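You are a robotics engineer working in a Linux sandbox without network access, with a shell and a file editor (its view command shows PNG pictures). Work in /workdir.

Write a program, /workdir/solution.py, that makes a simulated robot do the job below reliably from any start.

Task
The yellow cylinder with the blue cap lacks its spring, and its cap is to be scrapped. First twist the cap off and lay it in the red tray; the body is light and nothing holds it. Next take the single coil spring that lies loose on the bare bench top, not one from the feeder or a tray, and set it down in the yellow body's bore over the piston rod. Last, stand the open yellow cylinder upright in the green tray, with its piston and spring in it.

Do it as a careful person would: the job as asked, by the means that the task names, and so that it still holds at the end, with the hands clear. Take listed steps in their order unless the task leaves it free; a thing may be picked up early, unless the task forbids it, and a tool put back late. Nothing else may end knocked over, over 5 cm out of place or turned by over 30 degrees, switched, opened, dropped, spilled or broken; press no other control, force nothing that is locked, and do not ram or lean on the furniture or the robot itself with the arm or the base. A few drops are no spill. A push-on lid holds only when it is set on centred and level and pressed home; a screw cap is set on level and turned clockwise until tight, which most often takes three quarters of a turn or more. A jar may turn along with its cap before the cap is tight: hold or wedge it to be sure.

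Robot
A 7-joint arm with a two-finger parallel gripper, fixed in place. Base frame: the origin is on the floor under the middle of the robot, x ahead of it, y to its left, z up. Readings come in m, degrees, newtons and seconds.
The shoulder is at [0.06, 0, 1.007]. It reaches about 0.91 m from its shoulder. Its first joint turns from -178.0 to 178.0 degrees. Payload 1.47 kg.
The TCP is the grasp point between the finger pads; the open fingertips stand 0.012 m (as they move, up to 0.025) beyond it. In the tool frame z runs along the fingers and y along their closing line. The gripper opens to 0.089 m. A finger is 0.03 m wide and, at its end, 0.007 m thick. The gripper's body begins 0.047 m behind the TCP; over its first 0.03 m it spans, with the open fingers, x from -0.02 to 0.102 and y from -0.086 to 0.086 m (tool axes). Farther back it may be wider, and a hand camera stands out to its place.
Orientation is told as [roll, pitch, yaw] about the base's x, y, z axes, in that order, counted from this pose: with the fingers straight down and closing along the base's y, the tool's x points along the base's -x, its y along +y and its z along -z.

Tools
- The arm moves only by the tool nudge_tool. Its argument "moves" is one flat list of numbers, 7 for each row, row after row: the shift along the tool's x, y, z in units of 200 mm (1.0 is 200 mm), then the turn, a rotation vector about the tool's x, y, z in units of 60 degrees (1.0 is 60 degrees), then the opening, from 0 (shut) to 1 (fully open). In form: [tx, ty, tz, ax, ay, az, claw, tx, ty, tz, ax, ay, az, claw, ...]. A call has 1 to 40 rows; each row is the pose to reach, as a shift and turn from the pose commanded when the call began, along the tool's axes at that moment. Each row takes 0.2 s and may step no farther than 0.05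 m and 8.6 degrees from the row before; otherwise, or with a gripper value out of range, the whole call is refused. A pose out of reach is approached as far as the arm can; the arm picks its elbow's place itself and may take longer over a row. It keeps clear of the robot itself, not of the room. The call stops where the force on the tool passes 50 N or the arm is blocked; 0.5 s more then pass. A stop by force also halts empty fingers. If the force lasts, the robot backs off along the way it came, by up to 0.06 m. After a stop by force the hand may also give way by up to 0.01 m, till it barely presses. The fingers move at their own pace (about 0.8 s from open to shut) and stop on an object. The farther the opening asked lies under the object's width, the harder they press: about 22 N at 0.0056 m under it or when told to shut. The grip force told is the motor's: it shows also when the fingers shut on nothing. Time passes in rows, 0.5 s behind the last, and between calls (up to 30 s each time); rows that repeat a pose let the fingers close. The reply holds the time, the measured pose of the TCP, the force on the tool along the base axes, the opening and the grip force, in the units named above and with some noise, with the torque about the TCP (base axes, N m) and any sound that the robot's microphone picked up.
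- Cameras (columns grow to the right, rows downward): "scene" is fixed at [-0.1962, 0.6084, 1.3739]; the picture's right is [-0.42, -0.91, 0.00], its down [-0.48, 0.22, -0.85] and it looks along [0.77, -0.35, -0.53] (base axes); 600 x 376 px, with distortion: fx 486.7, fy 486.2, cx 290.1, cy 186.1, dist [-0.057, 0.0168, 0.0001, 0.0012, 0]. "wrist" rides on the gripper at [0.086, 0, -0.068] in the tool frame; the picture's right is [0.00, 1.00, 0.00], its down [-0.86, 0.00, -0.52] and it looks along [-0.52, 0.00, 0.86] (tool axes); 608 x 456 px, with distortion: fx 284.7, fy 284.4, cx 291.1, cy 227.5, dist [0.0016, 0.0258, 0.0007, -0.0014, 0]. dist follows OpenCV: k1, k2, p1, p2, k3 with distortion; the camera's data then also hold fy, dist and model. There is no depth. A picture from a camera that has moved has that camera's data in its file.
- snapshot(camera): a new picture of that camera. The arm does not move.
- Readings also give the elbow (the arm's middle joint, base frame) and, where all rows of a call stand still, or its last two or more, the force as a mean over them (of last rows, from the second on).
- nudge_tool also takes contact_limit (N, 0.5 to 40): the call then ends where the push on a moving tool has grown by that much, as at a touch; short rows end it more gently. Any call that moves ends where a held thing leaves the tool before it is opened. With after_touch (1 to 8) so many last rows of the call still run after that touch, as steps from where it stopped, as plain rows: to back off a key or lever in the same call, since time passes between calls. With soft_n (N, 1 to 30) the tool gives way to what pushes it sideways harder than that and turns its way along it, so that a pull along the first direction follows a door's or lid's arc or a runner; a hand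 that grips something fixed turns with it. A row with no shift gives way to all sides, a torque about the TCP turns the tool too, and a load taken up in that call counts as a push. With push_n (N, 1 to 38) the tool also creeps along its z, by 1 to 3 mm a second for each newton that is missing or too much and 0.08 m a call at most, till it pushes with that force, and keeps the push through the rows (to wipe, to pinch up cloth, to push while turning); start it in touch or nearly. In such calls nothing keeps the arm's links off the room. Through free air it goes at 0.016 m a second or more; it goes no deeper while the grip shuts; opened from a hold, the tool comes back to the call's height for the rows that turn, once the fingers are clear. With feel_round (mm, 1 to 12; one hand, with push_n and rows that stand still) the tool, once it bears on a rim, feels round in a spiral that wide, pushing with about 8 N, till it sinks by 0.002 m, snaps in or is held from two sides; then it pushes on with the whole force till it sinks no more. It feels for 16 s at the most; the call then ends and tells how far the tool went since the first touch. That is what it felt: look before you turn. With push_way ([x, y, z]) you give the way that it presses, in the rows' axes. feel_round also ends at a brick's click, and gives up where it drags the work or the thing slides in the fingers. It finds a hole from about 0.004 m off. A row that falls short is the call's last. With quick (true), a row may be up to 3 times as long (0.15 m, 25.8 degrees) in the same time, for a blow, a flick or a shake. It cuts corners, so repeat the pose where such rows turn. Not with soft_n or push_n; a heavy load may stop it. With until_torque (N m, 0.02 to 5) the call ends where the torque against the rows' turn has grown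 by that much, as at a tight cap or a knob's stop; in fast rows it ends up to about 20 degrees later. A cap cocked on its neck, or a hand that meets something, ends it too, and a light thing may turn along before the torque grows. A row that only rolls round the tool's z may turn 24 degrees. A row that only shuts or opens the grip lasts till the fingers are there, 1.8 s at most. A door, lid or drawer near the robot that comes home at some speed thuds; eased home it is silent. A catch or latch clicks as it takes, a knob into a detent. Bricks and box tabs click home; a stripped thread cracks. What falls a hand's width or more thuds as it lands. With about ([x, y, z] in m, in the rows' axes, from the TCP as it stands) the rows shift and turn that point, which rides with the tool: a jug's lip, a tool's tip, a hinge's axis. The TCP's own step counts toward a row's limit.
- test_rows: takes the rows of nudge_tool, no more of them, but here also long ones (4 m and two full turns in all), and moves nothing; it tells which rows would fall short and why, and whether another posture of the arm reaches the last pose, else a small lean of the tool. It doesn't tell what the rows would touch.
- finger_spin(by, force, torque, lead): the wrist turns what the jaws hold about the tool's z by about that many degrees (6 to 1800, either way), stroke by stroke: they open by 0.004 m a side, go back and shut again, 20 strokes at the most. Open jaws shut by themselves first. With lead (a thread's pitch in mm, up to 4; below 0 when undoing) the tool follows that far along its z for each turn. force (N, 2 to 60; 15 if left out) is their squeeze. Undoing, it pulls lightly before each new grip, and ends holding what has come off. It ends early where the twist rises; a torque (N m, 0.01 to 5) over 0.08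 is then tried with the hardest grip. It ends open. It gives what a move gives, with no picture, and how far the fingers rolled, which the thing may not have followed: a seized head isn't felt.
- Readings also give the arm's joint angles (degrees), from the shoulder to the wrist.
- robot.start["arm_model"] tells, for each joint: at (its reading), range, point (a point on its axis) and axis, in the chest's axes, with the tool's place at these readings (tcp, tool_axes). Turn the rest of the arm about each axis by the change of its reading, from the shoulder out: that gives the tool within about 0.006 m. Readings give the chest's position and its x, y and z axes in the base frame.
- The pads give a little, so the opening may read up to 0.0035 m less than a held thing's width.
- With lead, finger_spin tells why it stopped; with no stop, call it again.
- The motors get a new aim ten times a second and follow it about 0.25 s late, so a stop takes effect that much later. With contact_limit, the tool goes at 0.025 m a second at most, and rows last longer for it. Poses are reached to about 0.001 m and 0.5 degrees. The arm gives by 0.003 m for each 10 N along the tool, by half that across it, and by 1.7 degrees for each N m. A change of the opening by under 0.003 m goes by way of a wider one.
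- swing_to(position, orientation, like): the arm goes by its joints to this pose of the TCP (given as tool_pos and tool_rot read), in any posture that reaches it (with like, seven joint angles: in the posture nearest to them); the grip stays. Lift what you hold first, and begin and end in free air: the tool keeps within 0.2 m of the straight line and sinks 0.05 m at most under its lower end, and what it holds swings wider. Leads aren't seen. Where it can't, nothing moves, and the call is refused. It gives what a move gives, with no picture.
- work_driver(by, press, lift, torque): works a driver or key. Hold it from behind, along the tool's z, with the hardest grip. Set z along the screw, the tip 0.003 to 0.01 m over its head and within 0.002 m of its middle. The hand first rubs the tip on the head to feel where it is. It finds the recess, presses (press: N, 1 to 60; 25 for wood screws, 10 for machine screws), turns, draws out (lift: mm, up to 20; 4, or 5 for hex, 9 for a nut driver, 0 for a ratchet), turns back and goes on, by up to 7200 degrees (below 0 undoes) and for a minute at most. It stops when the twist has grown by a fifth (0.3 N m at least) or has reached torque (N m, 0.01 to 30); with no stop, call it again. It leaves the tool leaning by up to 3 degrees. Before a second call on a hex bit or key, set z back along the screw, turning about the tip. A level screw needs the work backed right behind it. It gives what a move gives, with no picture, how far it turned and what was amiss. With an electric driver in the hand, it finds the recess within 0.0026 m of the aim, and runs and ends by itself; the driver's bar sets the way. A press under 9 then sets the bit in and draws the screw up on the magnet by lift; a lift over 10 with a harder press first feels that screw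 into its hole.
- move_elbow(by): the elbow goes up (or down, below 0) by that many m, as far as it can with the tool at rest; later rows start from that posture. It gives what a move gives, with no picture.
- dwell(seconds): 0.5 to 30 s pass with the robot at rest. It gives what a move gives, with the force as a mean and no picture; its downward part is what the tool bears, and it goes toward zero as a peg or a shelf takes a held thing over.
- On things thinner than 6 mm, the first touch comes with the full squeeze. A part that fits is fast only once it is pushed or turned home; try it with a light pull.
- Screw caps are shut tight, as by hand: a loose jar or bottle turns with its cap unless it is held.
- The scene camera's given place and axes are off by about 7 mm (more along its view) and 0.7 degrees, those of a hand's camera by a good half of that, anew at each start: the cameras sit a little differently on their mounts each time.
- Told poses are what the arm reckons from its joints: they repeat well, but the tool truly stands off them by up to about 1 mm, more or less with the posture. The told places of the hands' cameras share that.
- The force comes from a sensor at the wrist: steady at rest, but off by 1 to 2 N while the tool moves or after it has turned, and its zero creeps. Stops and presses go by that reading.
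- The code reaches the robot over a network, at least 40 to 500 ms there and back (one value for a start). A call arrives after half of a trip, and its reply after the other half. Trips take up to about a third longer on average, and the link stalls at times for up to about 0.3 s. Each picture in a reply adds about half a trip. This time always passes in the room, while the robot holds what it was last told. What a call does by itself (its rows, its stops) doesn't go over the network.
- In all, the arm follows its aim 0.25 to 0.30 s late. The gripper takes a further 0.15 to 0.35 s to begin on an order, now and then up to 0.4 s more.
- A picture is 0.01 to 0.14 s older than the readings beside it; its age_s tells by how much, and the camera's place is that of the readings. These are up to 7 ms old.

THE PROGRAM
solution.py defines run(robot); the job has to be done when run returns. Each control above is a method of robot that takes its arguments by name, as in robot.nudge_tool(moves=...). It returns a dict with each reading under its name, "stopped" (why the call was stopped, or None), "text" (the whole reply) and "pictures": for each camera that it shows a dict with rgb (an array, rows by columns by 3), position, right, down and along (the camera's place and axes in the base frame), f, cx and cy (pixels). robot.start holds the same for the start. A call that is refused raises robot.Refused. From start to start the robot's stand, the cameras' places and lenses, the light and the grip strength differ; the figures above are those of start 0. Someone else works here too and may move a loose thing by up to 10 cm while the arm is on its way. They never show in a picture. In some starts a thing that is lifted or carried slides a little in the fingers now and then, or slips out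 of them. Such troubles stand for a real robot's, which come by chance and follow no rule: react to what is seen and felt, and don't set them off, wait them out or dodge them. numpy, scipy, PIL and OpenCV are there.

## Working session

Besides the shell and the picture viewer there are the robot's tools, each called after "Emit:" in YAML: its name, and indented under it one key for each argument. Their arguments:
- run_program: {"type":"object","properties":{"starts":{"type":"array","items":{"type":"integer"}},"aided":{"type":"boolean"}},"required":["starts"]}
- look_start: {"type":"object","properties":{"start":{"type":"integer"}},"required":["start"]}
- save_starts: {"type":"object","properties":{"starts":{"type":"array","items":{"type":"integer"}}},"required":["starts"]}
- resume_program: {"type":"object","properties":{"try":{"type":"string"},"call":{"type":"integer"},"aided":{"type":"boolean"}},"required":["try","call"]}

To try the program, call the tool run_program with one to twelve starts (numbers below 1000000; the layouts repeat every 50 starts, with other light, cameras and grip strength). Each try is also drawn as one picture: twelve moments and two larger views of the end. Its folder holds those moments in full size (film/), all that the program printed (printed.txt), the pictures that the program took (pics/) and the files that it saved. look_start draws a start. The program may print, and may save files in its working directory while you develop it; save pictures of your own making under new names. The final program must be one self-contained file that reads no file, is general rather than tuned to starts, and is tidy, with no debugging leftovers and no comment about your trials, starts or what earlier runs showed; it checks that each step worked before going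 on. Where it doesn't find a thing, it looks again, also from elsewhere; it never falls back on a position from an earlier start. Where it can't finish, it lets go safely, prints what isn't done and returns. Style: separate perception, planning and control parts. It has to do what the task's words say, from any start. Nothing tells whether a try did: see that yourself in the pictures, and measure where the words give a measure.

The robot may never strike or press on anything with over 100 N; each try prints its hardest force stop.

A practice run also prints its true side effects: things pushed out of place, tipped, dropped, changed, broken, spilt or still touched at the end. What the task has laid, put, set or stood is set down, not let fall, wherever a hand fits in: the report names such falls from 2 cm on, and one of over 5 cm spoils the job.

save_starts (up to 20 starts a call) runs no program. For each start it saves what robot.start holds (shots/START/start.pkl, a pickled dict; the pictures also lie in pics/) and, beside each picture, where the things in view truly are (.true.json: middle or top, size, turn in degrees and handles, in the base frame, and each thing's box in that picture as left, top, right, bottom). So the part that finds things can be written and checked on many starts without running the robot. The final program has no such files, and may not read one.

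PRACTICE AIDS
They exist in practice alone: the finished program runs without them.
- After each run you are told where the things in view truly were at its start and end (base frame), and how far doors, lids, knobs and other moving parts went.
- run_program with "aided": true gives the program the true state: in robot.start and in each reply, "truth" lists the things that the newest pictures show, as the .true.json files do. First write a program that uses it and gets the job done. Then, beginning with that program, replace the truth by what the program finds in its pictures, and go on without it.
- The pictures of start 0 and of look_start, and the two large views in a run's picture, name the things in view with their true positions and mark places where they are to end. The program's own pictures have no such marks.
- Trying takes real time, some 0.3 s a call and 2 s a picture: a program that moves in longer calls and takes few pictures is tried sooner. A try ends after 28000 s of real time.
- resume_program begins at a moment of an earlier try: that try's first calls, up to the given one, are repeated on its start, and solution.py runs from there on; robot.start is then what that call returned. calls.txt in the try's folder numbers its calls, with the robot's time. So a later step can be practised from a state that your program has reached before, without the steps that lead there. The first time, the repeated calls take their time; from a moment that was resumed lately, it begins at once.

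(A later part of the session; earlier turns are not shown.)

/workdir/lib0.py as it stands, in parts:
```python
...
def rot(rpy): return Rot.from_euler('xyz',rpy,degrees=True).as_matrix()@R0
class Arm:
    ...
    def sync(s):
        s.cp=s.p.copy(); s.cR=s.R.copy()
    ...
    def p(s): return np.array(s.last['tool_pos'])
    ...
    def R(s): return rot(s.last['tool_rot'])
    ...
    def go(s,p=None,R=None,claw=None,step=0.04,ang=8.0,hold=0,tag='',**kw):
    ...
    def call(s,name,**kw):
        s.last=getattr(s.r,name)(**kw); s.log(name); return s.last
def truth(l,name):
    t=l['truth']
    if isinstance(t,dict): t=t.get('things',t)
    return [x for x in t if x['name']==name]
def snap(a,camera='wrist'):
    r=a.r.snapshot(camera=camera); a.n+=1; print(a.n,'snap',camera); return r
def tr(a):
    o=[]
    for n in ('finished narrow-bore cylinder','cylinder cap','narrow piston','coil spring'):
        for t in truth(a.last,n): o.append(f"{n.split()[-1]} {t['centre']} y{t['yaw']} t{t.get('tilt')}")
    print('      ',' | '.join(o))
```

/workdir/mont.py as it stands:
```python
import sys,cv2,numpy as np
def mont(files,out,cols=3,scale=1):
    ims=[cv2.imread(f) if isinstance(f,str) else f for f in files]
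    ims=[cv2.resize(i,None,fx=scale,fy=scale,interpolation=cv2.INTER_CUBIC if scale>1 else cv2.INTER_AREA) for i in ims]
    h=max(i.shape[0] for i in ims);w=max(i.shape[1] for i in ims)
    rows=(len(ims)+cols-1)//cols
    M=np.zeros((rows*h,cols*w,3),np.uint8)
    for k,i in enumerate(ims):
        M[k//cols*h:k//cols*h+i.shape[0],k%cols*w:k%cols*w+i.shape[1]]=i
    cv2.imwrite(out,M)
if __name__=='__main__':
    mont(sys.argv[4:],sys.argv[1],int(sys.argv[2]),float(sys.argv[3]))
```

```bash
cd /workdir; cut -c1-190 runs/006_start0/printed.txt | head -32; python3 mont.py v/a.png 2 1.0 $(ls runs/006_start0/pics/*wrist.png | tail -4)
```

```text
1  t 3.0 p [0.4168, 0.4459, 0.9] r [0.1, -0.1, -90.0] F [-0.1, 0.0, 0.3] T [0.0, 0.03, 0.02] w 0.0488 g 0.0 J7 -39.4    []
2  t 4.1 p [0.4175, 0.4455, 0.8499] r [-0.1, 0.0, -90.0] F [0.2, 0.0, 0.3] T [0.02, 0.03, 0.01] w 0.0488 g 0.1 J7 -39.7    []
3 snap wrist
4  t 5.4 p [0.4166, 0.446, 0.8391] r [-0.1, 0.0, -90.0] F [0.1, -0.2, 0.0] T [0.05, 0.01, 0.01] w 0.0488 g 0.1 J7 -39.6    ['mean force']
       cylinder [0.417, 0.446, 0.802] y-45.0 t0 | cap [0.417, 0.446, 0.814] y-45.0 t0 | piston [0.417, 0.446, 0.804] y-75.0 t0 | spring [0.445, 0.361, 0.798] y-45.0 t0 | spring [0.691, 0.801
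5  t 7.5 p [0.4168, 0.4459, 0.8392] r [-0.1, 0.0, -90.0] F [0.3, -0.3, 0.2] T [0.07, 0.05, 0.0] w 0.04 g 21.5 J7 -39.6    ['mean force']
       cylinder [0.417, 0.446, 0.802] y-45.0 t0 | cap [0.417, 0.446, 0.814] y-45.0 t0 | piston [0.417, 0.446, 0.804] y-75.0 t0 | spring [0.445, 0.361, 0.798] y-45.0 t0 | spring [0.691, 0.801
6 snap wrist
7  t 9.4 p [0.4184, 0.4473, 0.8388] r [0.1, 0.4, -89.9] F [-1.0, -0.7, 9.4] T [-0.05, 0.09, 0.02] w 0.04 g 22.2 J7 -39.7    ['mean force']
       cylinder [0.419, 0.447, 0.802] y-45.0 t0 | cap [0.418, 0.447, 0.814] y-45.0 t0 | piston [0.419, 0.447, 0.804] y-75.0 t0 | spring [0.445, 0.361, 0.798] y-45.0 t0 | spring [0.691, 0.801
t: 9.4
tool_pos: [0.4184, 0.4473, 0.8388]
tool_rot: [0.1, 0.4, -89.9]
force: [-1.0, -0.7, 9.4]
mean force: [-1.29, -1.49, 8.48]
torque: [-0.05, 0.09, 0.02]
width: 0.04
grip_force: 22.2
joint angles: [53.0, 27.5, -1.9, 101.9, 1.4, 50.2, -39.7]
elbow: [0.171, 0.1441, 1.243]
joints allow a turn about the tool's z of: [250.0, -170.0]
chest position: [-0.0002, -0.0004, 1.007]
chest axes: [[1.0, 0.0, 0.0002], [0.0, 1.0, 0.0002], [-0.0002, -0.0002, 1.0]]
8  t 10.7 p [0.419, 0.4482, 0.8385] r [0.3, 0.1, -80.4] F [-0.3, -0.5, 10.4] T [-0.02, 0.08, -0.01] w 0.04 g 22.1 J7 -48.2    []
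       cylinder [0.419, 0.448, 0.802] y-35.0 t0 | cap [0.419, 0.448, 0.814] y-35.0 t0 | piston [0.419, 0.448, 0.804] y-65.0 t0 | spring [0.445, 0.361, 0.798] y-45.0 t0 | spring [0.691, 0.801
9  t 11.9 p [0.419, 0.4481, 0.8385] r [0.1, 0.1, -69.8] F [-0.4, -0.4, 9.5] T [-0.02, 0.04, -0.02] w 0.04 g 21.6 J7 -58.2    []
       cylinder [0.419, 0.448, 0.802] y-25.0 t0 | cap [0.419, 0.448, 0.814] y-25.0 t0 | piston [0.419, 0.448, 0.804] y-55.0 t0 | spring [0.445, 0.361, 0.798] y-45.0 t0 | spring [0.691, 0.801
10  t 13.1 p [0.419, 0.4482, 0.8385] r [-0.2, -0.3, -60.1] F [-0.6, -0.5, 10.2] T [0.01, 0.0, -0.02] w 0.04 g 21.8 J7 -66.8    []
       cylinder [0.419, 0.448, 0.802] y-15.0 t0 | cap [0.419, 0.448, 0.814] y-15.0 t0 | piston [0.419, 0.448, 0.804] y-45.0 t0 | spring [0.445, 0.361, 0.798] y-45.0 t0 | spring [0.691, 0.801
11  t 14.7 p [0.4189, 0.4479, 0.8385] r [0.1, 0.1, -44.9] F [0.5, -0.1, 9.7] T [-0.03, 0.09, -0.04] w 0.04 g 22.1 J7 -81.2    []
       cylinder [0.419, 0.448, 0.802] y0.0 t0 | cap [0.419, 0.448, 0.814] y0.0 t0 | piston [0.419, 0.448, 0.804] y-30.0 t0 | spring [0.445, 0.361, 0.798] y-45.0 t0 | spring [0.691, 0.801, 0.
12  t 16.1 p [0.4189, 0.4479, 0.8385] r [0.0, 0.2, -30.3] F [-0.2, 0.1, 10.1] T [0.01, 0.02, 0.0] w 0.04 g 21.7 J7 -94.8    []
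```

View /workdir/v/a.png

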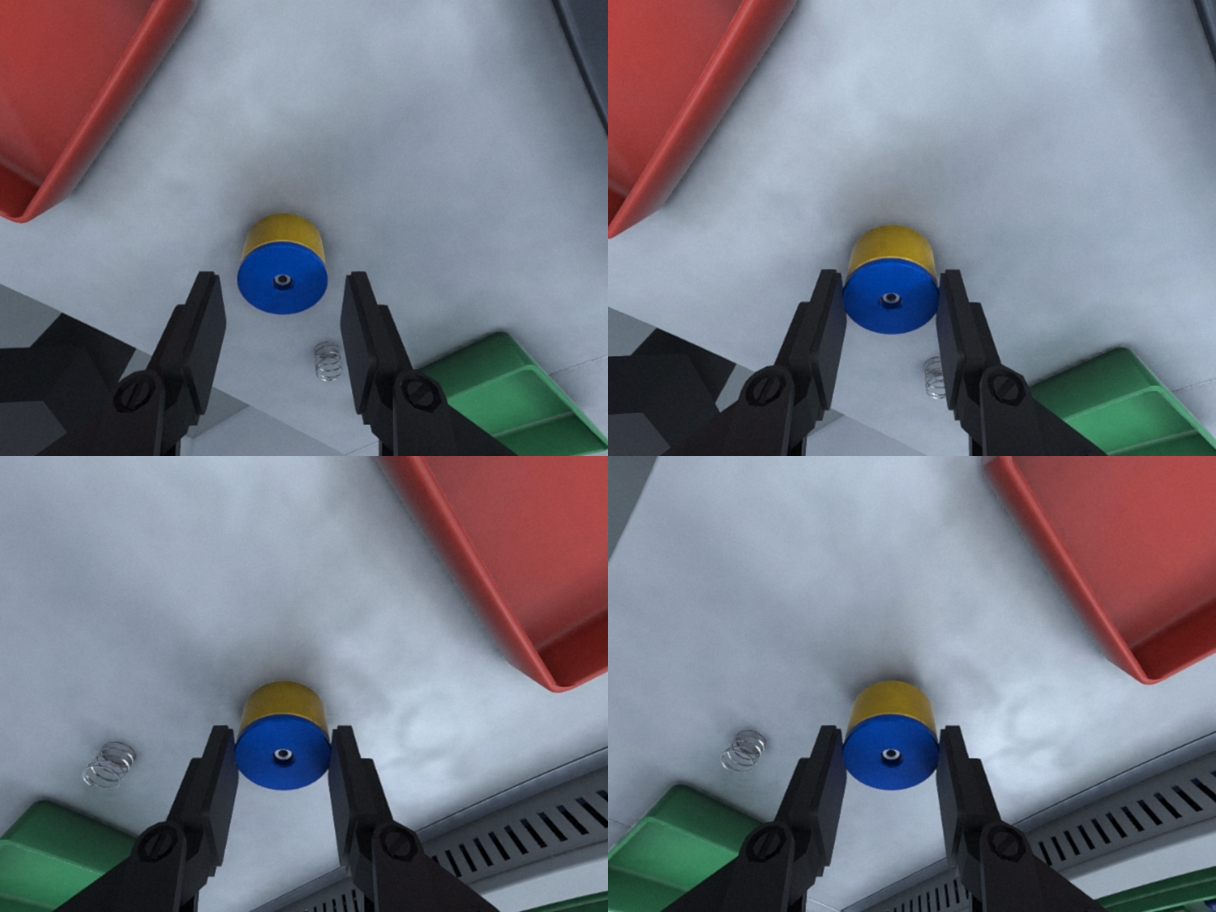

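```bash
cd /workdir; sed -i "s/for t in truth(a.last,n): o.append/for t in truth(a.last,n)[:1]: o.append/" lib0.py
cat > exp2.py <<'E'
def run(robot):
    a=Arm(robot)
    c=np.array(truth(robot.start,'finished narrow-bore cylinder')[0]['centre'])
    a.go([c[0],c[1],0.90],rot([0,0,-90]),claw=0.55)
    a.go([c[0],c[1],0.85]); snap(a)
    a.go([c[0],c[1],0.8408],hold=2); tr(a)
    a.go(claw=0.0,hold=3); tr(a)
    y=-90
    for f in (5,10,15,20,25,30):
        a.go(push_n=f,hold=5); tr(a)
        y+=20
        a.go(R=rot([0,0,y]),push_n=f,ang=3); tr(a)
    snap(a)
    a.go(a.p+[0,0,0.04],step=0.005); tr(a); snap(a)
E
cat lib0.py exp2.py > solution.py
```

```text
(no output)
```

Emit:
run_program:
  starts: [0]
  aided: true

```text
start 0: the program ran to its end; ended at 34 s after 20 calls; force stops 0; side effects: none; picture: runs/007_start0/film.png
truly, at the start (base frame, m): finished narrow-bore cylinder middle [0.417, 0.446, 0.802], turned -45.0 degrees; coil spring middle [0.445, 0.361, 0.798], turned -45.0 degrees; yellow finished cylinder bore top [0.417, 0.446, 0.793], turned -75.0 degrees; good tray top [0.558, 0.304, 0.793], turned -45.0 degrees; cylinder cap middle [0.417, 0.446, 0.814], turned -45.0 degrees; parts tray middle [0.558, 0.304, 0.802], turned -45.0 degrees; narrow piston middle [0.417, 0.446, 0.804], turned -75.0 degrees; parts tray middle [0.311, 0.552, 0.802], turned -45.0 degrees
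truly, at the end (base frame, m): finished narrow-bore cylinder middle [0.419, 0.442, 0.802], turned 19.0 degrees; coil spring middle [0.445, 0.361, 0.798], turned -45.0 degrees; yellow finished cylinder bore top [0.419, 0.442, 0.793], turned -11.0 degrees; good tray top [0.558, 0.304, 0.793], turned -45.0 degrees; cylinder cap middle [0.419, 0.442, 0.814], turned 79.0 degrees; parts tray middle [0.311, 0.552, 0.802], turned -45.0 degrees; parts tray middle [0.558, 0.304, 0.802], turned -45.0 degrees; fallen cylinder cap middle [0.514, 0.782, 0.795], turned -25.0 degrees; belt switch middle [0.776, 0.43, 0.849], turned to 0.0 degrees (shut -50.0, open 50.0); spring shuttle middle [0.72, 0.772, 0.81], slid to 0.0 (shut 0.0, open 0.069); coil spring middle [0.691, 0.801, 0.819], turned -45.0 degrees
truly, parts that move: cap feed button slides from 0 (shut) to 4 (open) mm: -0 at the start, -0 to -0 on the way, -0 at the end; belt switch turns from -50 (shut) to 50 (open) degrees: 0 at the start, 0 to 0 on the way, 0 at the end; spring feed button slides from 0 (shut) to 4 (open) mm: -0 at the start, -0 to -0 on the way, -0 at the end; air valve turns from 0 (shut) to 90 (open) degrees: 90 at the start, 90 to 90 on the way, 90 at the end; test button slides from 0 (shut) to 4 (open) mm: -0 at the start, -0 to -0 on the way, -0 at the end; spring shuttle slides from 0 (shut) to 69 (open) mm: 0 at the start, 0 to 0 on the way, 0 at the end
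 t0 | spring [0.445, 0.361, 0.798] y-45.0 t0
11  t 19.9 p [0.4197, 0.4488, 0.8425] r [0.1, 0.0, -30.2] F [-0.3, 0.0, 14.9] T [0.01, 0.04, -0.01] w 0.0 g 15.8 J7 -94.8    []
       cylinder [0.418, 0.446, 0.802] y13.0 t0 | cap [0.418, 0.446, 0.814] y19.0 t0 | piston [0.418, 0.446, 0.804] y-16.0 t0 | spring [0.445, 0.361, 0.798] y-45.0 t0
12  t 21.7 p [0.4201, 0.4492, 0.8424] r [0.3, 0.0, -30.1] F [-0.4, -0.6, 19.1] T [0.02, 0.07, 0.01] w 0.0 g 16.2 J7 -94.8    ['mean force']
       cylinder [0.418, 0.446, 0.802] y13.0 t0 | cap [0.418, 0.446, 0.814] y19.0 t0 | piston [0.418, 0.446, 0.804] y-16.0 t0 | spring [0.445, 0.361, 0.798] y-45.0 t0
13  t 23.8 p [0.4194, 0.45, 0.8425] r [0.2, 0.2, -10.0] F [-1.4, -1.1, 19.7] T [0.03, 0.04, 0.0] w 0.0 g 16.4 J7 -113.5    []
       cylinder [0.419, 0.446, 0.802] y16.0 t0 | cap [0.419, 0.446, 0.814] y39.0 t0 | piston [0.419, 0.447, 0.804] y-13.0 t0 | spring [0.445, 0.361, 0.798] y-45.0 t0
14  t 25.6 p [0.4198, 0.4507, 0.8424] r [0.0, -0.1, -9.9] F [-1.2, -1.5, 25.0] T [-0.05, 0.08, 0.0] w 0.0 g 16.5 J7 -113.2    ['mean force']
       cylinder [0.42, 0.447, 0.802] y16.0 t0 | cap [0.42, 0.447, 0.814] y39.0 t0 | piston [0.42, 0.447, 0.804] y-13.0 t0 | spring [0.445, 0.361, 0.798] y-45.0 t0
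15  t 27.6 p [0.4195, 0.4512, 0.8425] r [0.4, 0.1, 10.0] F [-2.4, -1.6, 25.0] T [-0.07, 0.09, -0.01] w 0.0 g 16.3 J7 -131.8    []
       cylinder [0.42, 0.447, 0.802] y18.0 t0 | cap [0.42, 0.448, 0.814] y59.0 t0 | piston [0.421, 0.448, 0.804] y-11.0 t0 | spring [0.445, 0.361, 0.798] y-45.0 t0
16  t 29.5 p [0.4204, 0.4517, 0.8425] r [0.5, -0.1, 10.1] F [-2.6, -1.8, 30.2] T [-0.09, 0.13, 0.0] w 0.0 g 15.6 J7 -131.8    ['mean force']
       cylinder [0.421, 0.448, 0.802] y18.0 t0 | cap [0.421, 0.448, 0.814] y59.0 t0 | piston [0.421, 0.448, 0.804] y-11.0 t0 | spring [0.445, 0.361, 0.798] y-45.0 t0
17  t 31.5 p [0.4199, 0.452, 0.8426] r [-0.2, -0.1, 29.8] F [-2.3, -1.2, 30.3] T [-0.01, 0.13, 0.0] w 0.0 g 16.8 J7 -149.3    []
       cylinder [0.422, 0.449, 0.802] y19.0 t0 | cap [0.422, 0.449, 0.814] y79.0 t0 | piston [0.422, 0.449, 0.804] y-10.0 t0 | spring [0.445, 0.361, 0.798] y-45.0 t0
18 snap wrist
19  t 33.7 p [0.4171, 0.4454, 0.8452] r [-0.8, 1.2, 29.7] F [0.4, -0.2, 0.5] T [0.04, 0.05, -0.01] w 0.0 g 16.5 J7 -149.6 STOP stopped in row 8: the held thing left the tool; the commande  ['stopped in row 8']
       cylinder [0.419, 0.442, 0.802] y19.0 t0 | cap [0.419, 0.442, 0.814] y79.0 t0 | spring [0.445, 0.361, 0.798] y-45.0 t0
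20 snap wrist
```

```bash
cd /workdir; cut -c1-150 $(ls -d runs/* | tail -1)/printed.txt | head -24
```

```text
1  t 3.0 p [0.4174, 0.446, 0.8997] r [-0.1, 0.2, -90.2] F [0.2, 0.0, 0.5] T [0.01, 0.04, 0.01] w 0.0488 g 0.0 J7 -39.6    []
2  t 4.1 p [0.4169, 0.4458, 0.8501] r [-0.1, 0.2, -90.0] F [0.1, 0.4, 0.3] T [-0.04, 0.01, 0.01] w 0.0488 g 0.1 J7 -39.8    []
3 snap wrist
4  t 5.4 p [0.4168, 0.4459, 0.8406] r [-0.1, 0.2, -90.0] F [0.3, -0.2, 0.4] T [0.05, 0.04, 0.01] w 0.0488 g 0.1 J7 -39.8    ['mean force']
       cylinder [0.417, 0.446, 0.802] y-45.0 t0 | cap [0.417, 0.446, 0.814] y-45.0 t0 | piston [0.417, 0.446, 0.804] y-75.0 t0 | spring [0.445, 0.361,
5  t 8.2 p [0.4174, 0.4461, 0.8429] r [-0.1, 0.1, -89.9] F [0.2, 0.1, 4.1] T [0.01, 0.04, 0.01] w 0.0 g 16.1 J7 -39.8    ['mean force']
       cylinder [0.413, 0.447, 0.802] y-41.0 t0 | cap [0.413, 0.447, 0.814] y-41.0 t0 | piston [0.414, 0.447, 0.804] y-69.0 t0 | spring [0.445, 0.361,
6  t 10.1 p [0.4175, 0.446, 0.8428] r [-0.1, 0.2, -89.9] F [0.1, 0.1, 5.1] T [0.0, 0.02, 0.02] w 0.0 g 15.9 J7 -39.8    ['mean force']
       cylinder [0.413, 0.447, 0.802] y-41.0 t0 | cap [0.413, 0.447, 0.814] y-41.0 t0 | piston [0.414, 0.447, 0.804] y-69.0 t0 | spring [0.445, 0.361,
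7  t 12.1 p [0.4175, 0.4462, 0.8428] r [0.1, 0.0, -70.3] F [0.1, 0.4, 5.4] T [-0.01, 0.08, -0.01] w 0.0 g 16.1 J7 -57.7    []
       cylinder [0.414, 0.445, 0.802] y-21.0 t0 | cap [0.414, 0.445, 0.814] y-21.0 t0 | piston [0.414, 0.445, 0.804] y-50.0 t0 | spring [0.445, 0.361,
8  t 14.0 p [0.4179, 0.4465, 0.8426] r [0.2, 0.1, -70.3] F [-1.0, -1.0, 9.7] T [-0.03, 0.03, 0.02] w 0.0 g 16.4 J7 -57.7    ['mean force']
       cylinder [0.414, 0.446, 0.802] y-21.0 t0 | cap [0.414, 0.446, 0.814] y-21.0 t0 | piston [0.415, 0.446, 0.804] y-50.0 t0 | spring [0.445, 0.361,
9  t 16.0 p [0.4184, 0.4478, 0.8426] r [0.4, -0.2, -49.9] F [0.8, 0.7, 9.9] T [0.05, 0.06, -0.02] w 0.0 g 16.2 J7 -76.3    []
       cylinder [0.416, 0.446, 0.802] y-1.0 t0 | cap [0.416, 0.446, 0.814] y-1.0 t0 | piston [0.416, 0.446, 0.804] y-29.0 t0 | spring [0.445, 0.361, 0
10  t 17.9 p [0.4189, 0.4482, 0.8425] r [0.5, -0.2, -49.9] F [-0.6, -1.2, 14.5] T [0.0, 0.06, 0.01] w 0.0 g 15.4 J7 -76.3    ['mean force']
       cylinder [0.416, 0.446, 0.802] y-1.0 t0 | cap [0.416, 0.446, 0.814] y-1.0 t0 | piston [0.416, 0.446, 0.804] y-29.0 t0 | spring [0.445, 0.361, 0
11  t 19.9 p [0.4197, 0.4488, 0.8425] r [0.1, 0.0, -30.2] F [-0.3, 0.0, 14.9] T [0.01, 0.04, -0.01] w 0.0 g 15.8 J7 -94.8    []
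       cylinder [0.418, 0.446, 0.802] y13.0 t0 | cap [0.418, 0.446, 0.814] y19.0 t0 | piston [0.418, 0.446, 0.804] y-16.0 t0 | spring [0.445, 0.361, 0
12  t 21.7 p [0.4201, 0.4492, 0.8424] r [0.3, 0.0, -30.1] F [-0.4, -0.6, 19.1] T [0.02, 0.07, 0.01] w 0.0 g 16.2 J7 -94.8    ['mean force']
       cylinder [0.418, 0.446, 0.802] y13.0 t0 | cap [0.418, 0.446, 0.814] y19.0 t0 | piston [0.418, 0.446, 0.804] y-16.0 t0 | spring [0.445, 0.361, 0
13  t 23.8 p [0.4194, 0.45, 0.8425] r [0.2, 0.2, -10.0] F [-1.4, -1.1, 19.7] T [0.03, 0.04, 0.0] w 0.0 g 16.4 J7 -113.5    []
       cylinder [0.419, 0.446, 0.802] y16.0 t0 | cap [0.419, 0.446, 0.814] y39.0 t0 | piston [0.419, 0.447, 0.804] y-13.0 t0 | spring [0.445, 0.361, 0
14  t 25.6 p [0.4198, 0.4507, 0.8424] r [0.0, -0.1, -9.9] F [-1.2, -1.5, 25.0] T [-0.05, 0.08, 0.0] w 0.0 g 16.5 J7 -113.2    ['mean force']
```

```bash
cd /workdir; cat > exp2.py <<'E'
def run(robot):
    a=Arm(robot)
    c=np.array(truth(robot.start,'finished narrow-bore cylinder')[0]['centre'])
    a.go([c[0],c[1],0.90],rot([0,0,-200+30]),claw=0.2)
    a.go([c[0],c[1],0.85]); snap(a)
    a.go([c[0],c[1],0.835],step=0.002,contact_limit=3); tr(a)
    y=-170
    a.go(push_n=25,hold=5); tr(a)
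    for k in range(14):
        y+=15
        a.go(R=rot([0,0,y]),push_n=25,ang=4,hold=2); tr(a)
    snap(a)
    a.go(a.p+[0,0,0.04],step=0.005); tr(a); snap(a)
E
cat lib0.py exp2.py > solution.py
```

```text
(no output)
```

Emit:
run_program:
  starts: [0]
  aided: true

```text
start 0: the program ran to its end; ended at 39 s after 22 calls; force stops 0; side effects: none; picture: runs/008_start0/film.png
truly, at the start (base frame, m): finished narrow-bore cylinder middle [0.417, 0.446, 0.802], turned -45.0 degrees; coil spring middle [0.445, 0.361, 0.798], turned -45.0 degrees; yellow finished cylinder bore top [0.417, 0.446, 0.793], turned -75.0 degrees; good tray top [0.558, 0.304, 0.793], turned -45.0 degrees; cylinder cap middle [0.417, 0.446, 0.814], turned -45.0 degrees; parts tray middle [0.558, 0.304, 0.802], turned -45.0 degrees; narrow piston middle [0.417, 0.446, 0.804], turned -75.0 degrees; parts tray middle [0.311, 0.552, 0.802], turned -45.0 degrees
truly, at the end (base frame, m): finished narrow-bore cylinder middle [0.42, 0.446, 0.802], turned -20.0 degrees; coil spring middle [0.445, 0.361, 0.798], turned -45.0 degrees; yellow finished cylinder bore top [0.42, 0.446, 0.793], turned -50.0 degrees; cylinder cap middle [0.419, 0.446, 0.815], turned 168.0 degrees; narrow piston middle [0.42, 0.446, 0.804], turned -50.0 degrees; parts tray middle [0.311, 0.552, 0.802], turned -45.0 degrees; parts tray middle [0.558, 0.304, 0.802], turned -45.0 degrees; fallen cylinder cap middle [0.514, 0.782, 0.795], turned -25.0 degrees; belt switch middle [0.776, 0.43, 0.849], turned to 0.0 degrees (shut -50.0, open 50.0); spring shuttle middle [0.72, 0.772, 0.81], slid to 0.0 (shut 0.0, open 0.069); coil spring middle [0.691, 0.801, 0.819], turned -45.0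 degrees
truly, parts that move: cap feed button slides from 0 (shut) to 4 (open) mm: -0 at the start, -0 to -0 on the way, -0 at the end; belt switch turns from -50 (shut) to 50 (open) degrees: 0 at the start, 0 to 0 on the way, 0 at the end; spring feed button slides from 0 (shut) to 4 (open) mm: -0 at the start, -0 to -0 on the way, -0 at the end; air valve turns from 0 (shut) to 90 (open) degrees: 90 at the start, 90 to 90 on the way, 90 at the end; test button slides from 0 (shut) to 4 (open) mm: -0 at the start, -0 to -0 on the way, -0 at the end; spring shuttle slides from 0 (shut) to 69 (open) mm: 0 at the start, 0 to 0 on the way, 0 at the end
5, 0.361, 0.798] y-45.0 t0
13  t 25.3 p [0.4214, 0.4525, 0.843] r [-0.1, 0.0, -49.6] F [-0.5, 0.3, 25.4] T [0.05, -0.01, 0.0] w 0.0192 g 2.3 J7 -71.1    ['mean force']
       cylinder [0.42, 0.451, 0.802] y-34.0 t0 | cap [0.42, 0.45, 0.814] y76.0 t0 | piston [0.42, 0.451, 0.804] y-64.0 t0 | spring [0.445, 0.361, 0.798] y-45.0 t0
14  t 27.1 p [0.4209, 0.4521, 0.843] r [0.1, 0.1, -35.1] F [0.1, 0.8, 24.4] T [0.07, -0.02, -0.01] w 0.0192 g 1.8 J7 -84.4    ['mean force']
       cylinder [0.42, 0.45, 0.802] y-31.0 t0 | cap [0.421, 0.45, 0.814] y90.0 t0 | piston [0.42, 0.45, 0.804] y-61.0 t0 | spring [0.445, 0.361, 0.798] y-45.0 t0
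15  t 28.9 p [0.4208, 0.4521, 0.8432] r [0.1, 0.1, -19.9] F [-1.4, 0.6, 24.9] T [0.08, -0.02, -0.01] w 0.0192 g 2.1 J7 -98.4    ['mean force']
       cylinder [0.421, 0.45, 0.802] y-29.0 t0 | cap [0.421, 0.45, 0.814] y106.0 t0 | piston [0.421, 0.45, 0.804] y-59.0 t0 | spring [0.445, 0.361, 0.798] y-45.0 t0
16  t 30.8 p [0.4207, 0.4519, 0.8432] r [-0.1, 0.1, -5.2] F [-0.9, 0.3, 24.9] T [0.08, -0.03, 0.0] w 0.0192 g 2.9 J7 -111.8    ['mean force']
       cylinder [0.421, 0.45, 0.802] y-27.0 t0 | cap [0.422, 0.45, 0.814] y120.0 t0 | piston [0.421, 0.45, 0.804] y-57.0 t0 | spring [0.445, 0.361, 0.798] y-45.0 t0
17  t 32.6 p [0.4205, 0.4519, 0.8432] r [-0.2, 0.0, 9.9] F [-1.5, -0.9, 25.8] T [0.01, 0.01, -0.01] w 0.0192 g 2.4 J7 -125.4    ['mean force']
       cylinder [0.422, 0.45, 0.802] y-24.0 t0 | cap [0.422, 0.45, 0.814] y135.0 t0 | piston [0.422, 0.45, 0.804] y-54.0 t0 | spring [0.445, 0.361, 0.798] y-45.0 t0
18  t 34.5 p [0.4203, 0.4517, 0.843] r [-0.1, 0.1, 24.9] F [-0.6, -0.7, 25.6] T [0.05, -0.04, -0.01] w 0.0192 g 2.6 J7 -139.2    ['mean force']
       cylinder [0.422, 0.45, 0.802] y-22.0 t0 | cap [0.422, 0.45, 0.814] y150.0 t0 | piston [0.422, 0.45, 0.804] y-52.0 t0 | spring [0.445, 0.361, 0.798] y-45.0 t0
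19  t 36.3 p [0.4203, 0.4515, 0.843] r [0.0, 0.1, 40.2] F [-0.7, -0.6, 25.0] T [0.03, -0.02, -0.01] w 0.0192 g 2.9 J7 -153.2    ['mean force']
       cylinder [0.422, 0.45, 0.802] y-20.0 t0 | cap [0.423, 0.451, 0.814] y166.0 t0 | piston [0.422, 0.45, 0.804] y-50.0 t0 | spring [0.445, 0.361, 0.798] y-45.0 t0
20 snap wrist
21  t 38.9 p [0.4177, 0.4464, 0.8653] r [-0.3, 1.2, 40.2] F [0.0, -0.6, -0.5] T [0.07, 0.01, -0.02] w 0.0173 g 0.1 J7 -154.3    []
       cylinder [0.42, 0.446, 0.802] y-20.0 t0 | cap [0.419, 0.446, 0.815] y168.0 t0 | piston [0.42, 0.446, 0.804] y-50.0 t0 | spring [0.445, 0.361, 0.798] y-45.0 t0
22 snap wrist
```

```bash
cd /workdir; cut -c1-110 $(ls -d runs/* | tail -1)/printed.txt | head -30
```

```text
1  t 5.0 p [0.4178, 0.4463, 0.9] r [0.0, -0.3, -170.2] F [0.0, 0.0, 0.3] T [0.02, -0.01, 0.02] w 0.018 g 0.0 J
2  t 6.2 p [0.4175, 0.4456, 0.8496] r [0.0, -0.3, -170.1] F [0.3, 0.3, 0.2] T [-0.04, 0.03, 0.0] w 0.018 g 0.1
3 snap wrist
4  t 8.2 p [0.4177, 0.4461, 0.8439] r [0.0, -0.2, -170.1] F [0.0, 0.0, 0.9] T [0.0, -0.02, 0.0] w 0.018 g 0.1 
       cylinder [0.417, 0.446, 0.802] y-45.0 t0 | cap [0.417, 0.446, 0.814] y-45.0 t0 | piston [0.417, 0.446, 
5  t 10.6 p [0.4209, 0.4477, 0.843] r [-0.5, 0.4, -170.3] F [-1.5, -2.7, 22.5] T [-0.24, 0.13, 0.0] w 0.0132 g
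       cylinder [0.42, 0.451, 0.802] y-45.0 t1 | cap [0.42, 0.45, 0.814] y-45.0 t1 | piston [0.42, 0.451, 0.80
6  t 12.4 p [0.4218, 0.45, 0.8425] r [-0.2, 0.4, -154.8] F [-1.4, -2.5, 25.3] T [-0.18, 0.08, 0.0] w 0.0192 g 
       cylinder [0.42, 0.452, 0.802] y-42.0 t0 | cap [0.42, 0.452, 0.814] y-29.0 t0 | piston [0.42, 0.452, 0.8
7  t 14.2 p [0.4218, 0.451, 0.8427] r [0.3, 0.4, -140.1] F [-0.5, -0.5, 25.7] T [-0.04, 0.04, 0.0] w 0.0192 g 
       cylinder [0.42, 0.452, 0.802] y-41.0 t0 | cap [0.42, 0.452, 0.814] y-15.0 t0 | piston [0.42, 0.452, 0.8
8  t 16.1 p [0.4223, 0.4515, 0.8428] r [0.0, 0.1, -124.8] F [0.5, 0.4, 23.9] T [0.05, -0.07, 0.01] w 0.0192 g 
       cylinder [0.42, 0.452, 0.802] y-40.0 t0 | cap [0.42, 0.452, 0.814] y1.0 t0 | piston [0.42, 0.452, 0.804
9  t 17.9 p [0.422, 0.4514, 0.8427] r [0.1, 0.3, -110.1] F [0.1, 0.9, 25.1] T [-0.05, -0.04, 0.0] w 0.0192 g 1
       cylinder [0.42, 0.452, 0.802] y-39.0 t0 | cap [0.42, 0.452, 0.814] y15.0 t0 | piston [0.42, 0.452, 0.80
10  t 19.8 p [0.422, 0.452, 0.8429] r [0.0, 0.0, -95.0] F [0.2, 0.1, 25.6] T [0.04, -0.04, -0.01] w 0.0192 g 2
       cylinder [0.42, 0.451, 0.802] y-38.0 t0 | cap [0.42, 0.451, 0.814] y31.0 t0 | piston [0.42, 0.452, 0.80
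11  t 21.6 p [0.4218, 0.4522, 0.843] r [-0.1, 0.1, -79.9] F [-0.2, 0.7, 25.2] T [0.02, 0.03, -0.01] w 0.0192 g
       cylinder [0.42, 0.451, 0.802] y-37.0 t0 | cap [0.42, 0.451, 0.814] y46.0 t0 | piston [0.42, 0.452, 0.80
12  t 23.4 p [0.4217, 0.4522, 0.8431] r [-0.2, -0.1, -65.2] F [0.2, 0.2, 25.2] T [0.06, -0.01, -0.01] w 0.0192
       cylinder [0.42, 0.451, 0.802] y-36.0 t0 | cap [0.42, 0.451, 0.814] y60.0 t0 | piston [0.42, 0.451, 0.80
13  t 25.3 p [0.4214, 0.4525, 0.843] r [-0.1, 0.0, -49.6] F [-0.5, 0.3, 25.4] T [0.05, -0.01, 0.0] w 0.0192 g 
       cylinder [0.42, 0.451, 0.802] y-34.0 t0 | cap [0.42, 0.45, 0.814] y76.0 t0 | piston [0.42, 0.451, 0.804
14  t 27.1 p [0.4209, 0.4521, 0.843] r [0.1, 0.1, -35.1] F [0.1, 0.8, 24.4] T [0.07, -0.02, -0.01] w 0.0192 g 
       cylinder [0.42, 0.45, 0.802] y-31.0 t0 | cap [0.421, 0.45, 0.814] y90.0 t0 | piston [0.42, 0.45, 0.804]
15  t 28.9 p [0.4208, 0.4521, 0.8432] r [0.1, 0.1, -19.9] F [-1.4, 0.6, 24.9] T [0.08, -0.02, -0.01] w 0.0192 
       cylinder [0.421, 0.45, 0.802] y-29.0 t0 | cap [0.421, 0.45, 0.814] y106.0 t0 | piston [0.421, 0.45, 0.8
16  t 30.8 p [0.4207, 0.4519, 0.8432] r [-0.1, 0.1, -5.2] F [-0.9, 0.3, 24.9] T [0.08, -0.03, 0.0] w 0.0192 g 
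       cylinder [0.421, 0.45, 0.802] y-27.0 t0 | cap [0.422, 0.45, 0.814] y120.0 t0 | piston [0.421, 0.45, 0.8
17  t 32.6 p [0.4205, 0.4519, 0.8432] r [-0.2, 0.0, 9.9] F [-1.5, -0.9, 25.8] T [0.01, 0.01, -0.01] w 0.0192 g
```

```bash
cd /workdir; cat runs/008_start0/calls.txt | tail -4 | cut -c1-200; cat > exp2.py <<'E'
def run(robot):
    robot.start=robot.dwell(seconds=0.5)
    a=Arm(robot)
    a.go(a.p+[0,0,0.02],claw=0.55)
    a.sync()
    c=np.array(truth(a.last,'cylinder cap')[0]['centre'])
    for k in range(2):
        e=np.array([c[0],c[1],0.86])-a.p; w=Rot.from_matrix(rot([0,0,0])@a.R.T).as_matrix()
        a.go(a.cp+e,w@a.cR)
    snap(a)
    a.go(a.cp+[0,0,0.8388-a.p[2]],hold=2); tr(a)
    a.go(claw=0.35,hold=3); tr(a); snap(a)
    for k in range(4):
        a.go(a.cp+[0,0,0.003],step=0.002); tr(a)
    a.go(a.cp+[0,0,0.03],step=0.005); tr(a); snap(a)
    a.go(a.cp+[0.05,0,0.0]); tr(a); snap(a)
E
cat lib0.py exp2.py > solution.py
```

```text
19 36.3 s nudge_tool
20 36.4 s snapshot
21 38.9 s nudge_tool
22 38.9 s snapshot
```

Emit:
resume_program:
  try: "008_start0"
  call: 21
  aided: true

```text
start 0: the program ran to its end; ended at 55 s after 16 calls; force stops 0; side effects: cap is still touched; picture: runs/009_start0/film.png
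truly, at the start (base frame, m): finished narrow-bore cylinder middle [0.417, 0.446, 0.802], turned -45.0 degrees; coil spring middle [0.445, 0.361, 0.798], turned -45.0 degrees; yellow finished cylinder bore top [0.417, 0.446, 0.793], turned -75.0 degrees; good tray top [0.558, 0.304, 0.793], turned -45.0 degrees; cylinder cap middle [0.417, 0.446, 0.814], turned -45.0 degrees; parts tray middle [0.558, 0.304, 0.802], turned -45.0 degrees; narrow piston middle [0.417, 0.446, 0.804], turned -75.0 degrees; parts tray middle [0.311, 0.552, 0.802], turned -45.0 degrees
truly, at the end (base frame, m): finished narrow-bore cylinder middle [0.419, 0.446, 0.802], turned -20.0 degrees; coil spring middle [0.445, 0.361, 0.798], turned -45.0 degrees; yellow finished cylinder bore top [0.419, 0.446, 0.793], turned -50.0 degrees; good tray top [0.558, 0.304, 0.793], turned -45.0 degrees; cylinder cap middle [0.469, 0.446, 0.855], turned 168.0 degrees; narrow piston middle [0.419, 0.446, 0.804], turned -50.0 degrees; parts tray middle [0.558, 0.304, 0.802], turned -45.0 degrees; parts tray middle [0.311, 0.552, 0.802], turned -45.0 degrees; belt switch middle [0.776, 0.43, 0.849], turned to 0.0 degrees (shut -50.0, open 50.0); fallen cylinder cap middle [0.514, 0.782, 0.795], turned -25.0 degrees; reset button middle [0.842, 0.275, 0.84], slid to -0.0 (shut 0.0, open 0.004); spring shuttle middle [0.72, 0.772, 0.81], slid to 0.0 (shut 0.0, open 0.069); coil spring middle [0.691, 0.801, 0.819], turned -45.0 degrees
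truly, parts that move: cap feed button slides from 0 (shut) to 4 (open) mm: -0 at the start, -0 to -0 on the way, -0 at the end; belt switch turns from -50 (shut) to 50 (open) degrees: 0 at the start, 0 to 0 on the way, 0 at the end; spring feed button slides from 0 (shut) to 4 (open) mm: -0 at the start, -0 to -0 on the way, -0 at the end; air valve turns from 0 (shut) to 90 (open) degrees: 90 at the start, 90 to 90 on the way, 90 at the end; test button slides from 0 (shut) to 4 (open) mm: -0 at the start, -0 to -0 on the way, -0 at the end; spring shuttle slides from 0 (shut) to 69 (open) mm: 0 at the start, 0 to 0 on the way, 0 at the end; reset button slides from 0 (shut) to 4 (open) mm: -0 at the start, -0 to -0 on the way, -0 at the end; main switch turns from 0 (shut) to 90 (open) degrees: 90 at the start, 90 to 90 on the way, 90 at the end
2] T [0.05, -0.01, -0.01] w 0.0493 g 0.1 J7 -116.7    []
4 snap wrist
5  t 45.4 p [0.4189, 0.4459, 0.8391] r [0.2, -0.4, 0.1] F [0.0, -0.5, -0.4] T [0.05, 0.01, 0.0] w 0.0493 g 0.0 J7 -115.8    ['mean force']
       cylinder [0.42, 0.446, 0.802] y-20.0 t0 | cap [0.419, 0.446, 0.815] y168.0 t0 | piston [0.42, 0.446, 0.804] y-50.0 t0 | spring [0.445, 0.361, 0.798] y-45.0 t0
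6  t 47.2 p [0.4189, 0.4458, 0.8392] r [0.2, -0.4, 0.1] F [-0.2, -0.5, -0.5] T [0.06, -0.03, -0.01] w 0.04 g 21.8 J7 -115.8    ['mean force']
       cylinder [0.42, 0.446, 0.802] y-20.0 t0 | cap [0.419, 0.446, 0.815] y168.0 t0 | piston [0.42, 0.446, 0.804] y-50.0 t0 | spring [0.445, 0.361, 0.798] y-45.0 t0
7 snap wrist
8  t 48.4 p [0.4188, 0.4458, 0.8421] r [0.2, -0.4, 0.1] F [-0.1, -0.3, -0.5] T [0.02, -0.01, 0.01] w 0.04 g 21.4 J7 -115.9    []
       cylinder [0.419, 0.446, 0.802] y-20.0 t0 | cap [0.419, 0.446, 0.818] y168.0 t0 | piston [0.419, 0.446, 0.804] y-50.0 t0 | spring [0.445, 0.361, 0.798] y-45.0 t0
9  t 49.4 p [0.4188, 0.4456, 0.8451] r [0.2, -0.4, 0.1] F [0.0, -0.1, -0.5] T [0.01, 0.0, 0.0] w 0.04 g 21.0 J7 -116.1    []
       cylinder [0.419, 0.446, 0.802] y-20.0 t0 | cap [0.419, 0.446, 0.821] y168.0 t0 | piston [0.419, 0.446, 0.804] y-50.0 t0 | spring [0.445, 0.361, 0.798] y-45.0 t0
10  t 50.5 p [0.4186, 0.4454, 0.8481] r [0.2, -0.4, 0.0] F [0.2, -0.3, -0.2] T [0.03, 0.03, -0.01] w 0.04 g 21.7 J7 -116.2    []
       cylinder [0.419, 0.446, 0.802] y-20.0 t0 | cap [0.419, 0.446, 0.823] y168.0 t0 | piston [0.419, 0.446, 0.804] y-50.0 t0 | spring [0.445, 0.361, 0.798] y-45.0 t0
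11  t 51.5 p [0.4185, 0.4465, 0.8505] r [0.2, -0.4, 0.1] F [-0.2, -0.4, -0.3] T [0.04, -0.02, 0.0] w 0.04 g 21.0 J7 -116.2    []
       cylinder [0.419, 0.446, 0.802] y-20.0 t0 | cap [0.419, 0.447, 0.826] y168.0 t0 | piston [0.419, 0.446, 0.804] y-50.0 t0 | spring [0.445, 0.361, 0.798] y-45.0 t0
12  t 53.5 p [0.4189, 0.446, 0.881] r [0.2, -0.5, 0.0] F [0.3, -0.2, -0.3] T [0.01, 0.04, -0.01] w 0.04 g 21.3 J7 -117.3    []
       cylinder [0.419, 0.446, 0.802] y-20.0 t0 | cap [0.419, 0.446, 0.856] y168.0 t0 | piston [0.419, 0.446, 0.804] y-50.0 t0 | spring [0.445, 0.361, 0.798] y-45.0 t0
13 snap wrist
14  t 54.7 p [0.4683, 0.4455, 0.8801] r [0.1, -0.2, 0.0] F [0.2, -0.5, -0.6] T [0.05, 0.03, -0.01] w 0.04 g 21.0 J7 -120.8    []
       cylinder [0.419, 0.446, 0.802] y-20.0 t0 | cap [0.469, 0.446, 0.855] y168.0 t0 | piston [0.419, 0.446, 0.804] y-50.0 t0 | spring [0.445, 0.361, 0.798] y-45.0 t0
15 snap wrist
```

```bash
cd /workdir; ls runs/009_start0/pics | tr '\n' ' '; python3 - <<'E'
import cv2,glob
from mont import mont
f=sorted(glob.glob('runs/009_start0/pics/*wrist.png'))[-4:]
ims=[cv2.imread(x) for x in f]
mont([ims[1][200:350,215:365],ims[2][150:300,215:365],ims[3][80:230,215:365]],'v/a.png',3,4)
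E
```

```text
035_wrist.json 035_wrist.png 038_wrist.json 038_wrist.png 045_wrist.json 045_wrist.png 048_wrist.json 048_wrist.png 
```

View /workdir/v/a.png

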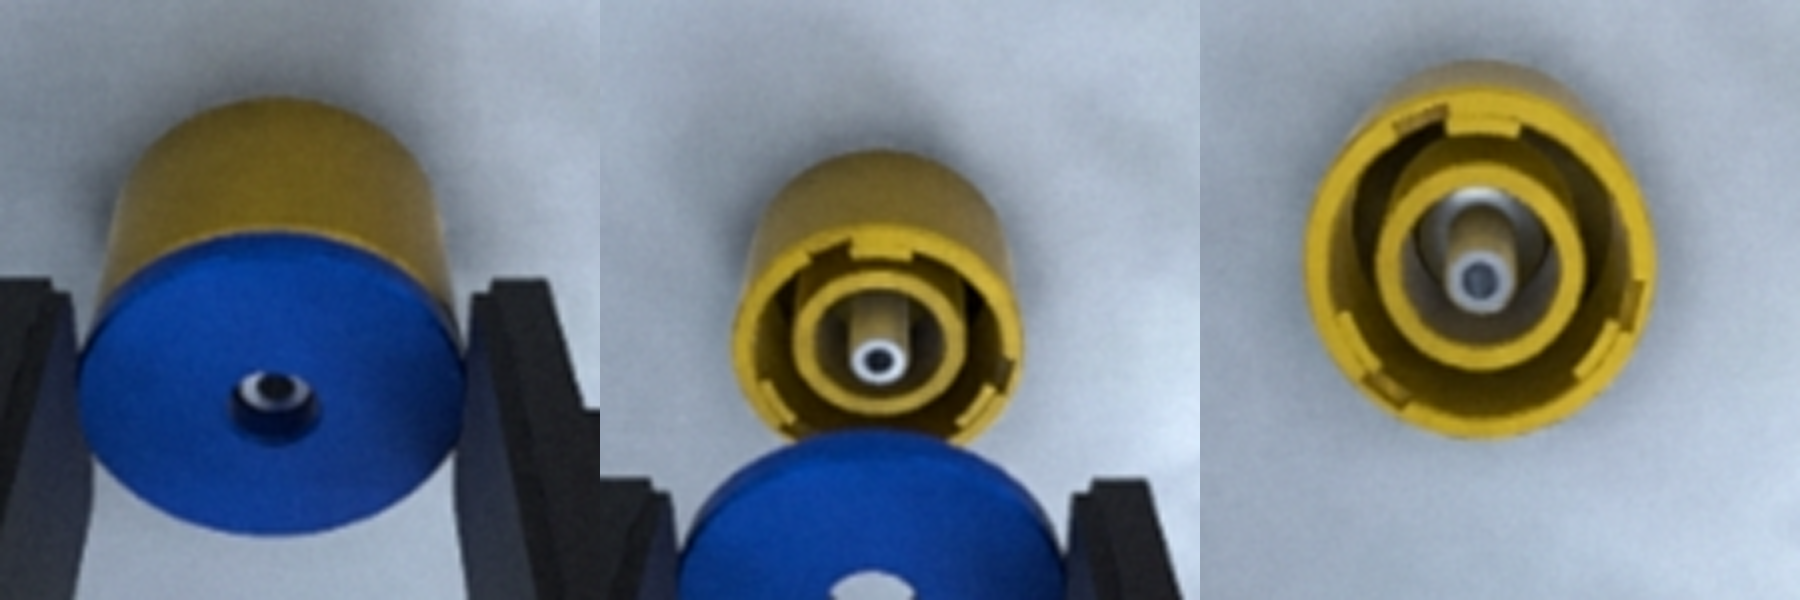

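```bash
cd /workdir; cat >> lib0.py <<'E'
LOG=open('log.txt','w')
def print(*a):
    LOG.write(' '.join(str(x) for x in a)+'\n'); LOG.flush()
def fine(a,p,R,tol=0.0002,n=6,**kw):
    for k in range(n):
        e=np.array(p)-a.p; w=R@a.R.T
        if k and np.linalg.norm(e)<tol: break
        a.go(a.cp+e,w@a.cR,tag=f'fine e={np.round(e*1000,1)}',**kw)
E
cat > exp3.py <<'E'
def run(robot):
    robot.start=robot.dwell(seconds=0.5)
    a=Arm(robot); a.claw=0.35
    R=rot([0,0,0])
    a.go([0.311,0.552,0.865]); snap(a)
    a.go([0.311,0.552,0.83])
    a.go([0.311,0.552,0.81],step=0.002,contact_limit=2); tr(a)
    a.go(claw=0.6,hold=2); tr(a)
    a.go([0.311,0.552,0.88]); snap(a)
    sp=np.array([0.445,0.361])
    a.go([*sp,0.87],claw=0.33); snap(a)
    fine(a,[*sp,0.84],R); snap(a)
    fine(a,[*sp,0.8265],R); snap(a)
    a.go(claw=0.15,hold=3); tr(a); snap(a)
    a.go(a.cp+[0,0,0.033],step=0.01); tr(a); snap(a)
    c=np.array(truth(a.last,'finished narrow-bore cylinder')[0]['centre'])
    fine(a,[c[0],c[1],0.86],R); tr(a); snap(a)
    for k in range(8):
        a.go(a.cp+[0,0,-0.001]); print('   err',np.round((a.p-a.cp)*1000,1))
    for k in range(3):
        a.call('dwell',seconds=1); print('   err',np.round((a.p-a.cp)*1000,1))
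    for k in range(3):
        a.go(); print('   err',np.round((a.p-a.cp)*1000,1))
    for k in range(8):
        a.go(a.cp+[0.0003,0,0]); print('   err',np.round((a.p-a.cp)*1000,1))
    for k in range(8):
        a.go(a.cp+[-0.0003,0,0]); print('   err',np.round((a.p-a.cp)*1000,1))
    snap(a)
E
cat lib0.py exp3.py > solution.py; tail -3 runs/009_start0/calls.txt
```

```text
35 53.6 s snapshot
36 54.7 s nudge_tool
37 54.8 s snapshot
```

Emit:
resume_program:
  try: "009_start0"
  call: 36
  aided: true

```text
start 0: the program ran to its end; ended at 112 s after 66 calls; force stops 0; side effects: none; picture: runs/010_start0/film.png
truly, at the start (base frame, m): finished narrow-bore cylinder middle [0.417, 0.446, 0.802], turned -45.0 degrees; coil spring middle [0.445, 0.361, 0.798], turned -45.0 degrees; yellow finished cylinder bore top [0.417, 0.446, 0.793], turned -75.0 degrees; good tray top [0.558, 0.304, 0.793], turned -45.0 degrees; cylinder cap middle [0.417, 0.446, 0.814], turned -45.0 degrees; parts tray middle [0.558, 0.304, 0.802], turned -45.0 degrees; narrow piston middle [0.417, 0.446, 0.804], turned -75.0 degrees; parts tray middle [0.311, 0.552, 0.802], turned -45.0 degrees
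truly, at the end (base frame, m): finished narrow-bore cylinder middle [0.419, 0.446, 0.802], turned -20.0 degrees; coil spring middle [0.437, 0.289, 0.798], turned -48.0 degrees; yellow finished cylinder bore top [0.419, 0.446, 0.793], turned -50.0 degrees; good tray top [0.558, 0.304, 0.793], turned -45.0 degrees; narrow piston middle [0.419, 0.446, 0.804], turned -50.0 degrees; cylinder cap middle [0.311, 0.553, 0.799], turned 168.0 degrees; parts tray middle [0.311, 0.552, 0.802], turned -45.0 degrees; parts tray middle [0.558, 0.304, 0.802], turned -45.0 degrees; fallen cylinder cap middle [0.514, 0.782, 0.795], turned -25.0 degrees; belt switch middle [0.776, 0.43, 0.849], turned to 0.0 degrees (shut -50.0, open 50.0); spring shuttle middle [0.72, 0.772, 0.81], slid to 0.0 (shut 0.0, open 0.069); coil spring middle [0.691, 0.801, 0.819], turned -45.0 degrees
truly, parts that move: belt switch turns from -50 (shut) to 50 (open) degrees: 0 at the start, 0 to 0 on the way, 0 at the end; spring shuttle slides from 0 (shut) to 69 (open) mm: 0 at the start, 0 to 0 on the way, 0 at the end
```

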